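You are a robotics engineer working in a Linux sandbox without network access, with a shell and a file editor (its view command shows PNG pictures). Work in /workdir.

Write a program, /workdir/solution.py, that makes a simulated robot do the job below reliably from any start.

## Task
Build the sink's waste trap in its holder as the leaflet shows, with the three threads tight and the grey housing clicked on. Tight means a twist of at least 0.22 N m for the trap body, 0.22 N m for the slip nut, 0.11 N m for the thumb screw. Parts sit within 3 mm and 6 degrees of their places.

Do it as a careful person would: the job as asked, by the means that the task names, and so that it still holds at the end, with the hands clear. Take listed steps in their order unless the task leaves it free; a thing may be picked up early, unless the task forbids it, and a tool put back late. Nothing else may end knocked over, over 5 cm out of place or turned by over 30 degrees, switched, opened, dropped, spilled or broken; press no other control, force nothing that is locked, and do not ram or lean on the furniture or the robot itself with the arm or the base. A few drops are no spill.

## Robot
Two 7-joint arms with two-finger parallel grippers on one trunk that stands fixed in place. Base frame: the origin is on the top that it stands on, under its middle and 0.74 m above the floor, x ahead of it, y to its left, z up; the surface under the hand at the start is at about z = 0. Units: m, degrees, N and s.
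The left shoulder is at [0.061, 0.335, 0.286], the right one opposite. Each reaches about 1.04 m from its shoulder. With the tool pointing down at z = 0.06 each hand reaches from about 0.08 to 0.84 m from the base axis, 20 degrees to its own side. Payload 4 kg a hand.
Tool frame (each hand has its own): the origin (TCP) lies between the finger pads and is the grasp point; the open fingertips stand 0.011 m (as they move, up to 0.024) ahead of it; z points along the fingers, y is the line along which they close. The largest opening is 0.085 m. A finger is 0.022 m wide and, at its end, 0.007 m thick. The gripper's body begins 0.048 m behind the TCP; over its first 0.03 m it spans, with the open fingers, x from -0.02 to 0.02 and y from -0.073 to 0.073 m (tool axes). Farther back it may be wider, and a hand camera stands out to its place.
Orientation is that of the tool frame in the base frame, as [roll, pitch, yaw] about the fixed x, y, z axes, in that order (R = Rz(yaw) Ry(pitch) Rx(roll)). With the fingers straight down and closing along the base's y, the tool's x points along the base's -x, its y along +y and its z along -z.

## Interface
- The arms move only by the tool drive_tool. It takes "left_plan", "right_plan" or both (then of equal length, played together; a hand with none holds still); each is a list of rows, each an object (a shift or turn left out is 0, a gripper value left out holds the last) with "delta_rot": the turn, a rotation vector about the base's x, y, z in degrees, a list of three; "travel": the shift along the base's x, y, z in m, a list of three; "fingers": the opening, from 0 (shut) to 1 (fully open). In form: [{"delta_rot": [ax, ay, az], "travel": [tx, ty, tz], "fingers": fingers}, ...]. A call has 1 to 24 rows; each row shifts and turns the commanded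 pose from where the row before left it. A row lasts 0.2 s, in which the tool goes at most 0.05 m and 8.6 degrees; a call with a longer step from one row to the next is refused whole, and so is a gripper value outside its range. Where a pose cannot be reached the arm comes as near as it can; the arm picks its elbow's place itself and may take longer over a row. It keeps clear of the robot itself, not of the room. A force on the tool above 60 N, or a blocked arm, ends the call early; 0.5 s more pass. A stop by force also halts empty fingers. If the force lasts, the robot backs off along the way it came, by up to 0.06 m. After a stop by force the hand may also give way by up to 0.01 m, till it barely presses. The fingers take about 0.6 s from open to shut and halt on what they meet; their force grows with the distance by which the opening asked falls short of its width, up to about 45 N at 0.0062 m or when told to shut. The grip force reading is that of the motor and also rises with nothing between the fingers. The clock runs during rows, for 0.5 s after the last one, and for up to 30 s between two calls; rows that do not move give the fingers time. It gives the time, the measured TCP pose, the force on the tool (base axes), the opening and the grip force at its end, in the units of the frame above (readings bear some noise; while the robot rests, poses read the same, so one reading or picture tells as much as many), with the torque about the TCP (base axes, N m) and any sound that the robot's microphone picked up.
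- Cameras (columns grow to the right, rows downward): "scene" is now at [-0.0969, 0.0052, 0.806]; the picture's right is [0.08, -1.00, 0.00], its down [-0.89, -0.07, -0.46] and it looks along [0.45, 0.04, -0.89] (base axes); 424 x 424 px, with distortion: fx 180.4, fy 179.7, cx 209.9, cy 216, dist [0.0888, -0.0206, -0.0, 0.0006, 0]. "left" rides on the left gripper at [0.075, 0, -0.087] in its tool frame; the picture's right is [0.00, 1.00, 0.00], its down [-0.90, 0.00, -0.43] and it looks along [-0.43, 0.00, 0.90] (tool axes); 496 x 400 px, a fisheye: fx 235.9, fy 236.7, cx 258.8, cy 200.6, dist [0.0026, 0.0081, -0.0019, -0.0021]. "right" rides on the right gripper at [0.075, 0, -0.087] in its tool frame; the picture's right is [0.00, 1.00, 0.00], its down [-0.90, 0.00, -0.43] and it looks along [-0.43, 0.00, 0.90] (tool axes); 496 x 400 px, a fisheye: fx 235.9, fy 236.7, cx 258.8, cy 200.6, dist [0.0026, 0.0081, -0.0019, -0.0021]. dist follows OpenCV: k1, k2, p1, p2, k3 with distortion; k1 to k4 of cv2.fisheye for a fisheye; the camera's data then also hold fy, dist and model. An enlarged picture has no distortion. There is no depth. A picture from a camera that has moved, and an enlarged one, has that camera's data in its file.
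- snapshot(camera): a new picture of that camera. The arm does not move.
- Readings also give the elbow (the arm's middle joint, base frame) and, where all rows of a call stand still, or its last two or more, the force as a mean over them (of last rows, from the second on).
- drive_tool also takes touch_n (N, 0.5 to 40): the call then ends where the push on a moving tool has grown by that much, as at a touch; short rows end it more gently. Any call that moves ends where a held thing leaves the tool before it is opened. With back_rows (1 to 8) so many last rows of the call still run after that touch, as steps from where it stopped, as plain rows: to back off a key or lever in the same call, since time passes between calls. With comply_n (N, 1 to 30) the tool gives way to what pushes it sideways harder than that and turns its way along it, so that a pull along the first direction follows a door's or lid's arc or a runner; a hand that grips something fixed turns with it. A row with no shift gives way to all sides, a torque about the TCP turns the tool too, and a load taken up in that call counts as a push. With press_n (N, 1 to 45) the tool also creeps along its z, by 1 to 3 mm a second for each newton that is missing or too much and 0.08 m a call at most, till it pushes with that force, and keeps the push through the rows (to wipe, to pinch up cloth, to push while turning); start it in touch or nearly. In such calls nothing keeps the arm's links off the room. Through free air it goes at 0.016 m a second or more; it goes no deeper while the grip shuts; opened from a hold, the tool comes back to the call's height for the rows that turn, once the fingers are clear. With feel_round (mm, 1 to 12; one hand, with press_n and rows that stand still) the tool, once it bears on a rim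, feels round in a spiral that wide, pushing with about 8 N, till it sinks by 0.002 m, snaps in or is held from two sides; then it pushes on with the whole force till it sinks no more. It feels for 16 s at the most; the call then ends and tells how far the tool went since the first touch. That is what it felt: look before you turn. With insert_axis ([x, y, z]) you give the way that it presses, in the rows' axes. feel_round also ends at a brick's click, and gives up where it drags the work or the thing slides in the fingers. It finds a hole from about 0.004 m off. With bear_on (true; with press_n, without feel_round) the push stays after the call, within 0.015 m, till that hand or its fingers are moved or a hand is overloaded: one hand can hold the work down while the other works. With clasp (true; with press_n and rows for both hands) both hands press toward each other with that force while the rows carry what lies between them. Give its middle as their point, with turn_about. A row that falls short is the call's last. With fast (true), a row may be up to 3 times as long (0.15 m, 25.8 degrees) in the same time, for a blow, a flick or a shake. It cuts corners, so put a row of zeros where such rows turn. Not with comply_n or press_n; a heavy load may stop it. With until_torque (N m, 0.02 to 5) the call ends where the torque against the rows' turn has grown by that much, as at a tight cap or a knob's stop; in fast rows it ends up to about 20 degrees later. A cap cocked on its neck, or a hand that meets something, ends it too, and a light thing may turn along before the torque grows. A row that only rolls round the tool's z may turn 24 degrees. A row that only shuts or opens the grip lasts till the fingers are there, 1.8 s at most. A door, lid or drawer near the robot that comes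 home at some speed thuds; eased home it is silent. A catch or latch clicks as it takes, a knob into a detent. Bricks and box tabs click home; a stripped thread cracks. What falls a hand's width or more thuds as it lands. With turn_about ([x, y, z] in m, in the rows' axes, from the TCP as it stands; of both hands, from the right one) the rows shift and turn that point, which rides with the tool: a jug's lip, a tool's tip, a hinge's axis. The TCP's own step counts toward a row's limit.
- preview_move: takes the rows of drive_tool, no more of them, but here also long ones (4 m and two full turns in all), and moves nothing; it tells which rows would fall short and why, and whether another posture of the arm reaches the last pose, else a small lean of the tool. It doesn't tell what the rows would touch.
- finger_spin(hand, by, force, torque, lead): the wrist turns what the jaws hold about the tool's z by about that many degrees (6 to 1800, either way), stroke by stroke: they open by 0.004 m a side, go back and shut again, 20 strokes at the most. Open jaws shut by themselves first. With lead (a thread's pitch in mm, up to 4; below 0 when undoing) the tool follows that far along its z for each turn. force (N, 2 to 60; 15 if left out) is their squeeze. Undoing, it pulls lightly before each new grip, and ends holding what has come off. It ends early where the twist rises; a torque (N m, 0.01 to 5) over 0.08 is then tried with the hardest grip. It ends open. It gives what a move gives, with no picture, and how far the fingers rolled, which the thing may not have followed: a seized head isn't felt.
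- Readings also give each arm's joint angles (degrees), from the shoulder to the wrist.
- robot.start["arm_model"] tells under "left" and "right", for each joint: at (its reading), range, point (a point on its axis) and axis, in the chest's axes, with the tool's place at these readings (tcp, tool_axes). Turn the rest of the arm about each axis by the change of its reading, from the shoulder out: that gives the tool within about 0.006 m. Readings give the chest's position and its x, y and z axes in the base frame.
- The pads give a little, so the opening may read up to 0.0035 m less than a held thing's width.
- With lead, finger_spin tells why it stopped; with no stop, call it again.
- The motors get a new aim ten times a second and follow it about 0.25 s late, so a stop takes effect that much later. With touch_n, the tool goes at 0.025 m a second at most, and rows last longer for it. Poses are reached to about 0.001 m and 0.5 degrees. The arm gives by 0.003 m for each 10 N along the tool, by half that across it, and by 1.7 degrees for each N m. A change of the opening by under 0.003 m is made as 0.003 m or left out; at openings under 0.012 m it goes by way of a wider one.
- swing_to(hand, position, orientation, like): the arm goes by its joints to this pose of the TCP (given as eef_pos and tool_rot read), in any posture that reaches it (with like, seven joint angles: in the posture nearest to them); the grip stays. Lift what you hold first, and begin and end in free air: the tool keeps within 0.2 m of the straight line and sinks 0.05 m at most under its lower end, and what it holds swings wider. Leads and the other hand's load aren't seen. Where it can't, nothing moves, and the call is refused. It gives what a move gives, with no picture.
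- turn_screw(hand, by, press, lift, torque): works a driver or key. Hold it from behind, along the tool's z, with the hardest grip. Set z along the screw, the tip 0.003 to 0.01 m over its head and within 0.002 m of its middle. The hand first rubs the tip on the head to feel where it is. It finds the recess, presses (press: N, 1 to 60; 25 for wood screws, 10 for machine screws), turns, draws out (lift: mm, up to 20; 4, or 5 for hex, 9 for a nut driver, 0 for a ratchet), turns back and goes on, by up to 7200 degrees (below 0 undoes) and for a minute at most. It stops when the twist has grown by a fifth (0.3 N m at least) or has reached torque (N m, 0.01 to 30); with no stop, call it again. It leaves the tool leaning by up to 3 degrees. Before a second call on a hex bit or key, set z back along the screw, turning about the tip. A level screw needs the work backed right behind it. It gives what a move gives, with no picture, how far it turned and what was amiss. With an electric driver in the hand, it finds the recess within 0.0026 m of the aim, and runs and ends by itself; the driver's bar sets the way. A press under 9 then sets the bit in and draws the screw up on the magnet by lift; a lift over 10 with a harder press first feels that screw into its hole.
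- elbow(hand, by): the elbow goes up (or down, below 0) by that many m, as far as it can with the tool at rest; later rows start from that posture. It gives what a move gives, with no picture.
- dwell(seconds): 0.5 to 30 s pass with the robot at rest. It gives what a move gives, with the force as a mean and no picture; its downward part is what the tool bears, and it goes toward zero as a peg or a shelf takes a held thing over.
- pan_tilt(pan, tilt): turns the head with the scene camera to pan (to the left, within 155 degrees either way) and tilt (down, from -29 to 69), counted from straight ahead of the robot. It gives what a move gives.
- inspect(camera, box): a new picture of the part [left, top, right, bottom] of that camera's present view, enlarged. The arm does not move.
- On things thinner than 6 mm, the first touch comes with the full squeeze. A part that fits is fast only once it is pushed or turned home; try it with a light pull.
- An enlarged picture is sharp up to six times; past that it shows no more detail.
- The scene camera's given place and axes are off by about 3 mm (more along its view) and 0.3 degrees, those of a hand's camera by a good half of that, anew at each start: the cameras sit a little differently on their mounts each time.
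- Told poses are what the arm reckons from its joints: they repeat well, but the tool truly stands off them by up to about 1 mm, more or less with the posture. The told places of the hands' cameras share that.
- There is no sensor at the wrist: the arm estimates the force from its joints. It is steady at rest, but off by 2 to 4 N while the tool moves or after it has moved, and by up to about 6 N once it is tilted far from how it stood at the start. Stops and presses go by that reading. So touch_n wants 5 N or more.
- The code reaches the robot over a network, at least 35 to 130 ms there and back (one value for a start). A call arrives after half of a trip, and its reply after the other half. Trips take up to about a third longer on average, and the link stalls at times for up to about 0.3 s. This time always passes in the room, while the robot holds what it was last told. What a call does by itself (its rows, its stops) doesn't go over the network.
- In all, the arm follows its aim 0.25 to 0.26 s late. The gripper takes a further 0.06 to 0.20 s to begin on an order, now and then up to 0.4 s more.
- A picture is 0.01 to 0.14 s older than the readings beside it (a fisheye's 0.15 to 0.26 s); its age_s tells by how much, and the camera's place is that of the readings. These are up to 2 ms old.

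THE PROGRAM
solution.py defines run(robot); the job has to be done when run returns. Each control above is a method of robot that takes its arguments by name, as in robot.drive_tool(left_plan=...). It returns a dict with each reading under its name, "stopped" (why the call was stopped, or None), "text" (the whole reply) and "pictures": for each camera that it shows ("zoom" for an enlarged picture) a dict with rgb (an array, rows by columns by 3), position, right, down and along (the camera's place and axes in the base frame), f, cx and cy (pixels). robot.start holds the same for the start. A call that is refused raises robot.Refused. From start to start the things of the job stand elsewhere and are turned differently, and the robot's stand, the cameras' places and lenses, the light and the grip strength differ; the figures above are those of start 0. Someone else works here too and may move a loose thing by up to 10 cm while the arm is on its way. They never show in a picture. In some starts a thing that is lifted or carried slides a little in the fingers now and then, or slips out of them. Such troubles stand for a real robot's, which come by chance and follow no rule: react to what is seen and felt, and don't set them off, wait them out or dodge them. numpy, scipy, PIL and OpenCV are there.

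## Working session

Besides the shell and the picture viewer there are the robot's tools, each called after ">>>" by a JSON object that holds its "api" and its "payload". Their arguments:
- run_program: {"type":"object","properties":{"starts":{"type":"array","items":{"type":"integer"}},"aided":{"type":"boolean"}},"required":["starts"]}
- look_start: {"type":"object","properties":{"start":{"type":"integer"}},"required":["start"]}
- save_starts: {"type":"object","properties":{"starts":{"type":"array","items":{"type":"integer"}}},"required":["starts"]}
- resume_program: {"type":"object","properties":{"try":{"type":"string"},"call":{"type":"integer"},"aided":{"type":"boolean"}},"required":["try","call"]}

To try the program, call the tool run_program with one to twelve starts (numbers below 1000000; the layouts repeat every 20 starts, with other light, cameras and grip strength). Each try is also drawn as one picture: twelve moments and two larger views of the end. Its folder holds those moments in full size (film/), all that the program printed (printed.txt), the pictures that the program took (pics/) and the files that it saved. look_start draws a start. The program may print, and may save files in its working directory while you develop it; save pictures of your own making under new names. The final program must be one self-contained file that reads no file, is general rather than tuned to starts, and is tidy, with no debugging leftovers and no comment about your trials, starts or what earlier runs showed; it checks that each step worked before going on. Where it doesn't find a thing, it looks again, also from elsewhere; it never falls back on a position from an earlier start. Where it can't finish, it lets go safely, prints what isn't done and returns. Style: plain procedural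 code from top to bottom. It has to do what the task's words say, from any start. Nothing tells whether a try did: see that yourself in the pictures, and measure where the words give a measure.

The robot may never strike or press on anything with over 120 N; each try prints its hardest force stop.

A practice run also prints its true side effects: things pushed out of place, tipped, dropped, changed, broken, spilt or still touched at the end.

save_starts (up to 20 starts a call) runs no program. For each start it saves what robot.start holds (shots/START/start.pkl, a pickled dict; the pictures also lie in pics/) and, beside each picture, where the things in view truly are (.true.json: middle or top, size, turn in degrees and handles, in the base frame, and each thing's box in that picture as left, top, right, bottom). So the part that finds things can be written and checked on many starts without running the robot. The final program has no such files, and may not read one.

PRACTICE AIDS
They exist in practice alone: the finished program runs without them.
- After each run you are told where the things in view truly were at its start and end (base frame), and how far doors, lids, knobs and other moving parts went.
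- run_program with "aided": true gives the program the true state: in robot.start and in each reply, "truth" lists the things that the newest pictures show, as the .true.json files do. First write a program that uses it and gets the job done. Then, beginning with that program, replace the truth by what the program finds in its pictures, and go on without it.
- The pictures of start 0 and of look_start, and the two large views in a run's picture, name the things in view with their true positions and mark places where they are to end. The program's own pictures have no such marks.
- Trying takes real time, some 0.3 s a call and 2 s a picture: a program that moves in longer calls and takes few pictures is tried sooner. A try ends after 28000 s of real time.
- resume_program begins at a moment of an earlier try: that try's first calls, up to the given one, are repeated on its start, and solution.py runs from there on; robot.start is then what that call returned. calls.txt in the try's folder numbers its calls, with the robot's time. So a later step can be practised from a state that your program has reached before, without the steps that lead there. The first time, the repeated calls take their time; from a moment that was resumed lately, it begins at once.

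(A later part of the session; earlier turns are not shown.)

```bash
cd /workdir/dev; sed -n 1,290p p6.py
```

```text
# ---------------------------------------------------------------- looking closely

# The share of a thing's edges that a close-up must show for it to count as seen.
LEAST_FIT = {'holder': 0.6, 'block': 0.4, 'cup': 0.5, 'seal': 0.62, 'tube': 0.52, 'body': 0.42, 'pipe': 0.56,
             'washer': 0.65, 'nut': 0.5, 'housing': 0.6, 'gasket': 0.62, 'strainer': 0.62, 'screw': 0.48}
CLOSE_HEIGHTS = (0.24, 0.3, 0.38, 0.45)


def good_fit(name, quality):
    return quality > LEAST_FIT[name] - 0.015 * job['setbacks']


def close_up(hand, *things, margin=8 * MM):
    """An enlarged picture of these (name, pose) things from a hand camera."""
    balls = np.vstack([part_balls(name, pose) for name, pose in things])
    view = enlarge(hand, (balls[:, None, :3] + around(0, 5 * MM + margin)).reshape(-1, 3))
    view['tones'] = tones(cv2.GaussianBlur(view['rgb'], (0, 0), 1.0)) - job['lens'][hand]['table']
    view['boxes'] = finger_boxes(hand)
    return view


def close_up_from_aside(hand, *things, margin):
    """The same picture from a hand's width to one side, if there is room; the hand then comes back."""
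    here = tool_of(hand)
    for side in (0.06, -0.06):
        aside = shifted(here, side * here[:3, 1] + 0.01 * Z)
        room, _ = posture(hand, [here, aside], tool_balls(hand), obstacles(), joints_of(hand))
        if room > 8 * MM and not move(hand, aside, 0.015, rest=3):
            view = close_up(hand, *things, margin=margin)
            move(hand, here, 0.015, rest=3)
            return [view]
    return []


def neighbours(name, pose):
    """The other things that may hide some of a part."""
    held = [(grip['name'], tool_of(hand) @ grip['held']) for hand, grip in job['load'].items()]
    return [(n, p) for n, p in [*job['poses'].items(), *held]
            if n not in (name, 'holder') and norm((middle_of(n, p) - middle_of(name, pose))[:2]) < 0.09]


def turned_to_outlet(view, pose, others):
    """A standing body's pose, turned about its axis to where the view shows the most of an outlet."""
    def evidence(option):
        hiding = [('body', option), *others]
        count = len(visible_edges(view, 'outlet', option, hiding, 3 * MM)[0])
        return count * (edge_match(view, 'outlet', option, np.zeros((1, 3)), 0.8, hiding)[0] - 0.25)

    return max((pose @ frame(axes=about_z(spin)) for spin in range(0, 360, 3)), key=evidence)


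def best_fit(views, name, starts, shifts, freedoms, others=(), possible=lambda pose: True):
    """Searches from these poses over these shifts and refines; gives the share that matched and the pose."""
    def refined(start, slack):
        quality, pose = refine(views, name, start, freedoms(name, start), others, slack)
        return quality if possible(pose) and has_colour(views[0], name, pose, others) else 0.0, pose

    rough = sorted((best_shift(views, name, start, shifts, others) for start in starts), key=first)
    best = max((refined(pose, slack) for _, pose in rough[-4 - len(starts) // 5:] for slack in (1.5, 0.6)), key=first)
    if name == 'body' and name not in held_names() and attitude_of(best[1]) != 90:
        turned = refined(turned_to_outlet(views[0], best[1], others), 1.5)
        best = turned if turned[0] > best[0] - 0.05 else best
    for change in np.vstack([step * np.array(freedoms(name, best[1])) for step in (2, -2)]):
        best = max(best, refined(nudged(best[1], change, middle_of(name, best[1])), 0.8), key=first)
    return best


def all_freedoms(name, pose):
    return slides(X, Y, Z) + tilts(*pose[:3, :2 + (name in YAWS)].T)


def buried(name, pose, others):
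    """Whether a part in this pose would lie in the table or in other things."""
    corners = SOLIDS[name][0]['corners']
    profile = np.vstack([line_points(a, b, 3 * MM)[0] for a, b in zip(corners, np.roll(corners, -1, 0))])
    points = apply(pose, np.vstack([ring_points(radius, height, 16)[0] for radius, height in profile]))
    inside = within_things(points, [*others, ('holder', job['poses']['holder'])]).mean()
    return points[:, 2].min() < -2.5 * MM or inside > (0.2 if name in RINGS else 0.07)


def in_plain_sight(view, name, pose, others):
    return len(visible_edges(view, name, pose, others)[0]) > 0.5 * len(visible_edges(view, name, pose)[0])


def has_colour(view, name, pose, others=()):
    """Whether a ring shows its colour at this pose; the other parts shine too much for such a test."""
    if name not in RINGS:
        return True
    points = apply(pose, skin_points(view, name, pose))
    points = points[unhidden(points, view['pose'][:3, 3], others, view['boxes'])]
    return len(points) > 3 and sample(likeness(view, COLOURS[name]), project(view, points)).mean() > 0.08


def contrast(view, name, pose):
    """How much more a part shows its colour within its outline than around it."""
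    mask, here = likeness(view, COLOURS[name]), np.zeros((1, 3))
    return colour_match(view, name, pose, here)[0] - share_around(view, mask, name, pose, here)[0]


def marks_match(view, name, pose):
    """How plainly the view shows the marks of a lying tube's upper end."""
    points, ways = map(np.vstack, zip(*[line_points(a, b, MM) for a, b in END_MARKS[name]]))
    products = gradients(view, 0.3 * pixels_per_mm(view, pose[:3, 3]))
    strength = np.array([edge_strength(products, *edge_normals(view, pose, points + slip * MM * Z, ways))
                         for slip in np.arange(-2, 2.1, 0.5)])
    return (strength / (strength + 5)).mean(1).max()


def right_way_round(view, name, pose):
    if name not in END_MARKS or attitude_of(pose) != 90:
        return pose
    twin = nudged(pose, np.r_[0, 0, 0, 180 * Z], middle_of(name, pose))
    return max(pose, twin, key=lambda option: marks_match(view, name, option))


def accept(view, name, quality, pose, expected):
    """Takes a fit as the thing's place if it is good enough; if not, the place where it was expected is in doubt."""
    if name == 'screw' and contrast(view, name, pose) > 0.42:
        # The screw mirrors the table, so its edges may be faint.
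        quality += 0.15
    elif name in ('nut', 'housing') and attitude_of(pose) == 90:
        # From the side these show few of their rims.
        quality += 0.3 * (contrast(view, name, pose) - 0.3)
    if not good_fit(name, quality):
        job['doubts'].append((name, expected))
        raise Setback(f'the {name} is not where it was seen')
    job['poses'][name] = pose
    job['unproven'].discard(name)
    return pose


def possible_rest(views, name, others):
    """A test of whether a loose part can lie in a given pose and be seen there."""
    return lambda pose: not buried(name, pose, others) and any(in_plain_sight(v, name, pose, others) for v in views)


def look_at(hand, name):
    """Measures a loose thing from near by; if it is not where it was, its place is forgotten."""
    pose = job['poses'].pop(name)
    middle = job['last_seen'][name] = middle_of(name, pose)
    spins = (-20, -10, 0, 10, 20) if name in YAWS or attitude_of(pose) == 90 else (0,)
    if name == 'nut' and attitude_of(pose) == 90:
        # From straight above, its two ends may have been mixed up.
        spins += (170, 180, 190)
    starts = [nudged(pose, np.r_[0, 0, 0, spin * Z], middle) for spin in spins]
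    view, others = close_up(hand, (name, pose), margin=0.016), neighbours(name, pose)
    fit = best_fit([view], name, starts, lattice(X, Y, 0.014, 1.4 * MM), resting_freedoms, others)
    if name in job['handled'] and not good_fit(name, fit[0]):
        # What has been dropped may lean otherwise than it seemed to.
        shifts, possible = lattice(X, Y, 8 * MM, 1.4 * MM), possible_rest([view], name, others)
        quality, free = best_fit([view], name, starts, shifts, all_freedoms, others, possible)
        fit = quality - 0.04, free
    return accept(view, name, *fit, middle)


def fallen_fit(views, name, spot, floors, others):
    """The pose of a part that rests on one of these floors near a spot, or leans on something there."""
    def fit(starts, shifts, freedoms=all_freedoms):
        return best_fit(views, name, starts, shifts, freedoms, others, possible_rest(views, name, others))

    resting = [shifted(attitude, [*spot[:2], floor]) for attitude in attitudes(name) for floor in floors]
    best = fit(resting, lattice(X, Y, 0.026, 1.4 * MM))
    for _ in range(3):
        if name in job['handled'] and best[0] < LEAST_FIT[name] + 0.15:
            changes = job['chance'].normal([0, 0, 3 * MM, 0, 0, 0], [0, 0, 6 * MM, 9, 9, 9], (30, 6))
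            starts = [nudged(best[1], change, middle_of(name, best[1])) for change in changes]
            best = max(best, fit(starts, lattice(X, Y, 8 * MM, MM)), key=first)
    return best


def study(name, pose, floors=(0,)):
    """Looks from two sides at what may be a thing in about this pose, to tell whether it is that and how it lies."""
    middle, views = middle_of(name, pose), []
    with suppress(Setback):
        for back in (0, 0.08):
            hand = look_from_above(middle, np.array(CLOSE_HEIGHTS) + floors[0], back)
            views += [close_up(hand, (name, pose), margin=0.028)] if hand else []
    if views:
        job['poses'].pop(name, None)
        quality, pose = fallen_fit(views, name, middle, floors, neighbours(name, pose))
        with suppress(Setback):
            accept(views[0], name, quality, right_way_round(views[0], name, pose), middle)


def follow_up(name, view):
    """Studies what a top view shows of a missing thing: the find in it, or else its best faint likenesses."""
    if name == 'holder':
        return
    if name in job['poses']:
        study(name, job['poses'][name])
    if view and name in missing():
        for score, _, pose in sorted(sightings(view, name, anywhere=True), key=first, reverse=True)[:2]:
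            if score > 0.3 and name in missing():
                study(name, pose)


def search(name):
    """Looks for a thing where it was last seen, with the head, among what was taken for others, then elsewhere."""
    if name in job['last_seen']:
        follow_up(name, look_down(job['last_seen'][name]))
    if name in missing():
        follow_up(name, survey())
    if name not in RINGS:
        study_trap(name)
    for spot in LOOKOUTS[:2]:
        if name in missing():
            follow_up(name, look_down(spot))
    for suspect in sorted(job['unproven'] - {'holder', *RINGS}):
        if name in missing() and name not in RINGS and suspect in job['poses']:
            place = middle_of(suspect, job['poses'][suspect])
            study(suspect, job['poses'][suspect])
            if suspect in missing():
                follow_up(name, look_down(place))
    for spot in LOOKOUTS[2:]:
        if name in missing():
            follow_up(name, look_down(spot))


def left_at_trap(name):
    return name in STEPS and name in job['last_seen'] and near_axis(job['last_seen'][name], 0.06)


def study_trap(name):
    """Looks whether a part that was lost at the trap lies on it askew."""
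    if name in missing() and left_at_trap(name):
        meets = step_of(name)['meets']
        study(name, on_axis(meets), meets - np.array([0, 0.01, 0.02]))


def look_where_left(name):
    """Looks whether a lost part is on the trap or in the block, if it was last seen there."""
    place = job['last_seen'][name]
    if left_at_trap(name):
        with suppress(Setback):
            look_in_trap(stand_over_trap(name), name)
        if name in RINGS:
            study_trap(name)
    elif name == 'screw' and 'block' in job['poses'] and norm((place - job['poses']['block'][:3, 3])[:2]) < 0.04:
        hand = look_from_above(place, CLOSE_HEIGHTS)
        if hand:
            job['poses'][name] = frame(job['poses']['block'][:3, 3] + SCREW_IN_BLOCK * Z)
            look_at(hand, name)


def locate(name):
    if name not in missing():
        return
    if name in job['last_seen']:
        with suppress(Setback):
            look_where_left(name)
    if name in missing():
        search(name)
    if name in missing():
        job['doubts'].clear()
        job['handled'].add(name)
        raise Setback(f'the {name} is nowhere to be seen')
    job['clutter'] = clutter_in(job['overview'])


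def fit_held(view, grip):
    """Measures how a part sits in the fingers, where it may have slid or turned."""
    name, tool = grip['name'], tool_of(grip['hand'])
    pose, (x, y, z) = tool @ grip['held'], tool[:3, :3].T
    freedoms = all_freedoms(name, pose)
    shifts, turns = lattice(x, z, 0.014, 1.2 * MM), [tip * y for tip in (0, -7, 7, -15, 15, -25, 25)]
    if name in RINGS:
        shifts = lattice(x, y, 3 * MM, 0.75 * MM)
        turns = [droop * x + tip * y for droop in range(-32, 33, 8) for tip in (-10, 0, 10)]
    elif name == 'screw' and angle_between(pose[:3, 3] - view['pose'][:3, 3], -pose[:3, 2]) < 20:
        # Seen end-on, the small head tells neither its tilt nor its distance.
        freedoms, shifts, turns = slides(X, Y), lattice(X, Y, 8 * MM, 1.2 * MM), turns[:1]
    pads = apply(tool, (tip_reach(grip['width']) - (2 if name in RINGS else 8) * MM) * Z)
    starts = [nudged(pose, np.r_[0, 0, 0, twist], pads) for twist in turns]
    near = max((refine([view], name, pose, freedoms, (), slack) for slack in (1.5, 0.6)), key=first)
    far = best_fit([view], name, starts, shifts, lambda *_: freedoms)
    quality, pose = far if far[0] > near[0] + 0.03 else near
    if not good_fit(name, quality + 0.04):
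        raise Setback(f'the {name} cannot be made out in the fingers')
    grip['held'] = inverse(tool) @ pose
    return pose


def solve_mount(seen):
    """The camera's offset on its mount and the holder's place that agree best with these views of it."""
    rows, values = [np.eye(8)[:6] / np.array([2.5 * MM] * 3 + [0.005] * 3)[:, None]], [np.zeros(6)]
    for told, point in seen:
        axes, ray = told[:3, :3], unit(told[:3, :3] @ point)
        weight = (np.eye(3) - 0.75 * np.outer(ray, ray)) / (0.2 * MM)
```

```bash
cd /workdir/dev; sed -n 291,560p p6.py
```

```text
        rows.append(weight @ np.c_[axes, axes @ np.cross(np.eye(3), point).T, -X, -Y])
        values.append(weight @ (height_of('holder') * Z - apply(told, point)))
    best = np.linalg.lstsq(np.vstack(rows), np.concatenate(values), rcond=None)[0]
    return frame(best[:3], turn(np.degrees(best[3:6]))), best[6:]


def calibrate(hand):
    """Finds how a hand's camera really sits, by looking at the holder from several sides."""
    holder, seen = job['poses']['holder'], []
    for yaw, height in ((-120, 0.17), (-120, 0.08), (0, 0.08), (0, 0.17), (120, 0.17), (120, 0.08)):
        tools = [frame(holder[:3, 3] + (height + lift) * Z, downward(yaw + spin))
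                 for lift in (0, 0.04) for spin in (0, 30, -30)]
        if visit([hand], tools):
            view = close_up(hand, ('holder', frame(holder[:3, 3])), margin=0)
            starts = [holder @ frame(axes=about_z(spin)) for spin in (-6, 0, 6)]
            quality, pose = best_fit([view], 'holder', starts, lattice(X, Y, 0.014, 1.4 * MM),
                                     lambda *_: slides(X, Y, Z) + tilts(Z), neighbours('holder', holder))
            if good_fit('holder', quality):
                seen.append((view['told'], apply(inverse(view['pose']) @ pose, height_of('holder') * Z)))
                holder = frame(pose[:3, 3] * [1, 1, 0], pose[:3, :3])
    if len(seen) < 3:
        raise Setback('the holder cannot be made out from near by')
    job['mount'][hand], place = solve_mount(seen)
    return frame([*place, 0], holder[:3, :3])


def get_bearings():
    """Finds everything, then measures the holder with both hands and corrects the head's view by it."""
    locate('holder')
    for spot in LOOKOUTS[:2]:
        if missing():
            look_down(spot)
    holders = [calibrate(hand) for hand in HANDS]
    shift = np.mean(holders, 0)[:3, 3] - job['poses']['holder'][:3, 3]
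    eye = job['overview']['pose']
    for name, pose in job['poses'].items():
        if judged(job['overview'], name, pose)[0] > 0.56:
            job['poses'][name] = shifted(pose, shift)
    job['poses']['holder'] = frame(np.mean(holders, 0)[:3, 3], about_z(wrap(heading(holders[0][:3, 0]), 60)))
    job['mount']['scene'] = frame(shift @ job['head_axes'])
    job['overview'].update(pose=shifted(eye, shift), table=job['overview']['table'] + shift)
    job['clutter'] = job['bystanders'] = clutter_in(job['overview'])


# ---------------------------------------------------------------- taking and putting down

def creep(hand, pose, touch=8, step=5 * MM):
    """Goes slowly to a pose; gives how far short of it a touch stopped the hand."""
    stopped = move(hand, pose, step, touch_n=touch)
    if hand in job['load'] and not holding(hand):
        raise Setback(f"the {job['load'][hand]['name']} has slipped out")
    return norm(pose[:3, 3] - tool_of(hand)[:3, 3]) if stopped else 0.0


def holding(hand):
    width = job['load'][hand]['width']
    return max(width - 5 * MM, 1.5 * MM) < width_of(hand) < width + 6 * MM


def reach_in(hand, tool):
    """Brings open fingers down around a part."""
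    if creep(hand, backed(tool, 5 * MM), touch=10):
        raise Setback('something is in the way of the fingers')
    settle(hand, backed(tool, 4 * MM), 0.5 * MM)
    if creep(hand, tool, touch=7, step=2 * MM) > 2.5 * MM:
        raise Setback('something is under the fingertips')


def squeeze(grip):
    set_fingers(grip['hand'], max(grip['width'] - 0.01, 0))


def prepare_fingers(hand, width):
    """Sets the empty fingers, after rising clear of whatever lies between or beside them."""
    if gap_to_posts(placed(tool_of(hand), gripper_balls(width)), obstacles()) < 5 * MM:
        creep(hand, backed(tool_of(hand), 0.06), touch=15)
    set_fingers(hand, width)


def approach(grip):
    """Takes the open hand to a part, measures the part, and gives the tool's pose for the grip."""
    hand, name = grip['hand'], grip['name']
    planned = job['poses'][name] @ inverse(grip['held'])
    prepare_fingers(hand, opening_for(grip['width']))
    travel(hand, grip['joints'], backed(planned))
    pose = look_in_trap(hand, name) if in_trap(name) and job['poses'][name][2, 2] > 0.99 else look_at(hand, name)
    if angle_between(pose[:3, 2], (planned @ grip['held'])[:3, 2]) > 45:
        raise Setback(f'the {name} lies otherwise than it seemed to')
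    if attitude_of(pose) == 90:
        return pose @ inverse(grip['held'])
    options = [tool for tool, _ in grips_on(name, pose, heading(-planned[2, [2, 0]]))]
    return min(options, key=lambda tool: norm(tool[:3, :3] - planned[:3, :3]))


def pick_up(grip):
    hand, name = grip['hand'], grip['name']
    tool = approach(grip)
    job['handled'].add(name)
    reach_in(hand, tool)
    squeeze(grip)
    tool, pose = tool_of(hand), job['poses'].pop(name)
    if name in RINGS and attitude_of(pose) == 0:
        # The pinch levels the ring and draws it up against the outer finger.
        middle = apply(tool, tip_reach(grip['width']) * Z + (width_of(hand) / 2 - radius_of(name) - 0.3 * MM) * Y)
        pose = frame([*middle[:2], max(wall_point(name, pose, tool[:3, :3])[2], middle[2] - 2 * MM)])
    job['load'][hand] = dict(grip, held=inverse(tool) @ pose)
    if not holding(hand):
        raise Setback(f'the fingers did not get hold of the {name}')
    lift_clear(hand)
    if not holding(hand):
        raise Setback(f'the {name} has slipped out')


def lift_clear(hand):
    """Lifts a held part out of whatever it may be in, and goes on along the way that the hand came."""
    grip = job['load'][hand]
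    balls = part_balls(grip['name'], tool_of(hand) @ grip['held'])
    posts = obstacles()[len(fixed_posts()):]
    below = np.hypot(*(posts[:, :2] - balls[:, :2].mean(0)).T) < posts[:, 2] + 0.005
    rise = max(posts[below, 4].max(initial=0) + 6 * MM - (balls[:, 2] - balls[:, 3]).min(), 0)
    away = backed(tool_of(hand), max(0.02, 0.06 - rise))
    if move(hand, shifted(tool_of(hand), rise * Z), 0.008) or move(hand, shifted(away, rise * Z), 0.012, rest=2):
        raise Setback(f"the {grip['name']} could not be lifted")


def let_go(hand, rise=APPROACH):
    """Opens the fingers and backs off; the part is taken to stay where it was held."""
    grip = job['load'].pop(hand)
    pose = job['poses'][grip['name']] = tool_of(hand) @ grip['held']
    job['last_seen'][grip['name']] = pose[:3, 3]
    set_fingers(hand, opening_for(grip['width']))
    move(hand, backed(tool_of(hand), rise), 0.012, rest=3)


def stood_upright(pose, place):
    return frame(place, aligning(pose[:3, 2], Z) @ pose[:3, :3])


def laid_down(name, pose, axis, middle):
    return on_table(name, aligning(pose[:3, 2], axis) @ pose[:3, :3], middle * [1, 1, 0])


def into_block(name, target):
    return name == 'screw' and attitude_of(target) == 0


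def seat_in_block(hand):
    """Where the screw goes in the block; as the camera may look from low down, the block's height is fitted too."""
    pose = look_at(hand, 'block')
    seen = refine([close_up(hand, ('block', pose))], 'block from aside', pose, slides(X, Y, Z) + tilts(Z))[1]
    return (seen if norm((seen - pose)[:3, 3]) < 5 * MM else pose)[:3, 3] * [1, 1, 0] + SCREW_IN_BLOCK * Z


def hover(grip):
    """Takes a held part to over a place for it, anew if it has turned in the fingers; gives its pose there."""
    hand, name = grip['hand'], grip['name']
    for _ in range(3):
        near, planned = tool_of(hand)[:3, 3] * [1, 1, 0], grip['held']
        plans = (plan_put_down(grip, near, attitude) for attitude in (None, 90))
        room, target, joints = next((plan for plan in plans if plan[0] > 1.5 * MM), (0, None, None))
        if not room:
            raise Setback(f'there is no room to put the {name} down')
        travel(hand, joints, shifted(target, (0.05 if into_block(name, target) else 0.04) * Z) @ inverse(planned))
        pose = fit_held(close_up(hand, (name, tool_of(hand) @ planned), margin=0.014), grip)
        if angle_between(planned[:3, 2], grip['held'][:3, 2]) < 6:
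            break
    if attitude_of(target):
        return laid_down(name, pose, target[:3, 2], middle_of(name, target))
    return stood_upright(pose, seat_in_block(hand) if name == 'screw' else target[:3, 3])


def feel_for_hole(hand):
    drive(hand, [{}] * 3, press_n=8, feel_round=4, insert_axis=[0, 0, -1])


def fingertip_height(tool, width):
    balls = placed(tool, gripper_balls(width))
    return (balls[:, 2] - balls[:, 3]).min()


def touch_down(grip, target):
    """Lowers a held part until it bears on its place, or the fingertips do."""
    hand, tool, in_block = grip['hand'], target @ inverse(grip['held']), into_block(grip['name'], target)
    tool = shifted(tool, max(-fingertip_height(tool, grip['width']), 0) * Z)
    settle(hand, shifted(tool, (0.02 if in_block else 0.012) * Z), step=0.008)
    short = creep(hand, shifted(tool, -3 * MM * Z), touch=6, step=2 * MM)
    if in_block and short > 8 * MM:
        feel_for_hole(hand)
        short = creep(hand, shifted(tool_of(hand), (tool[2, 3] - tool_of(hand)[2, 3] - 3 * MM) * Z), 6, 2 * MM)
    if short > ((13 if attitude_of(target) else 8) + job['setbacks']) * MM:
        raise Setback(f"something is in the way under the {grip['name']}")


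def put_down(hand):
    """Puts a held part on a free spot of the table, or the screw in its block."""
    grip = job['load'][hand]
    name = grip['name']
    if name == 'screw':
        locate('block')
    target = hover(grip)
    touch_down(grip, target)
    let_go(hand)
    pose = job['poses'][name]
    if attitude_of(target) == 0:
        job['poses'][name] = stood_upright(pose, [*pose[:2, 3], target[2, 3]])
    else:
        axis = -Z if attitude_of(target) == 180 else pose[:3, 2] * [1, 1, 0]
        job['poses'][name] = laid_down(name, pose, axis, middle_of(name, pose))
    if attitude_of(target) == 90:
        study(name, job['poses'][name])
    else:
        look_at(hand, name)


def regrip(name):
    """Takes a part and puts it down in a better way; if it is boxed in, a neighbour is moved instead."""
    place = job['poses'][name][:3, 3]
    loose = {name, *(n for n in ORDER if n in job['poses'] and n not in RINGS and not in_trap(n))}
    for distance, candidate in sorted((norm(job['poses'][n][:3, 3] - place), n) for n in loose):
        grip = plan_regrip(candidate, obstacles(candidate)) if distance < 0.15 else None
        if grip:
            pick_up(grip)
            return put_down(grip['hand'])
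    study(name, job['poses'][name])
    if name in missing():
        raise Setback(f'the {name} is not where it was seen')
    trim_clutter(place)
    raise Setback(f'no hand can get at the {name}')


def fetch(name):
    """Gets a part into a hand, upright and held from above; gives the grip."""
    for _ in range(5):
        for hand, grip in list(job['load'].items()):
            if grip['name'] == name and suits_trap(grip, 2 * MM):
                return grip
            put_down(hand)
        locate(name)
        grips = direct_grips(name, job['poses'][name], obstacles(name, *(job['built'] if in_trap(name) else ())))
        grip = next((grip for room in (0.012, 5 * MM) for grip in grips if suits_trap(grip, room)), None)
        if grip:
            pick_up(grip)
        else:
            regrip(name)
    raise Setback(f'the {name} could not be taken from above')


def withdraw():
    """After a setback, takes the hands out of the work; a part that is still held stays in its hand."""
    for hand in sorted(HANDS, key=lambda h: h == job['steadying']):
        tool = tool_of(hand)
        try:
            if hand in job['load'] and not holding(hand):
                grip = job['load'].pop(hand)
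                job['last_seen'][grip['name']] = (tool @ grip['held'])[:3, 3]
                set_fingers(hand, opening_for(grip['width']))
            if hand in job['load']:
                if gap_to_posts(placed(tool, tool_balls(hand)), obstacles()) < 0.01 or tool[2, 3] < 0.1:
                    lift_clear(hand)
            elif hand == job['steadying']:
                release_housing()
            elif tool[2, 3] < 0.3:
                set_fingers(hand, min(width_of(hand) + 0.008 * (job['now'][hand + '_gripper_force'] > 5), 0.085))
                creep(hand, backed(tool, 0.06), touch=15)
        except Setback as trouble:
            print(f'While backing off: {trouble}.')
```

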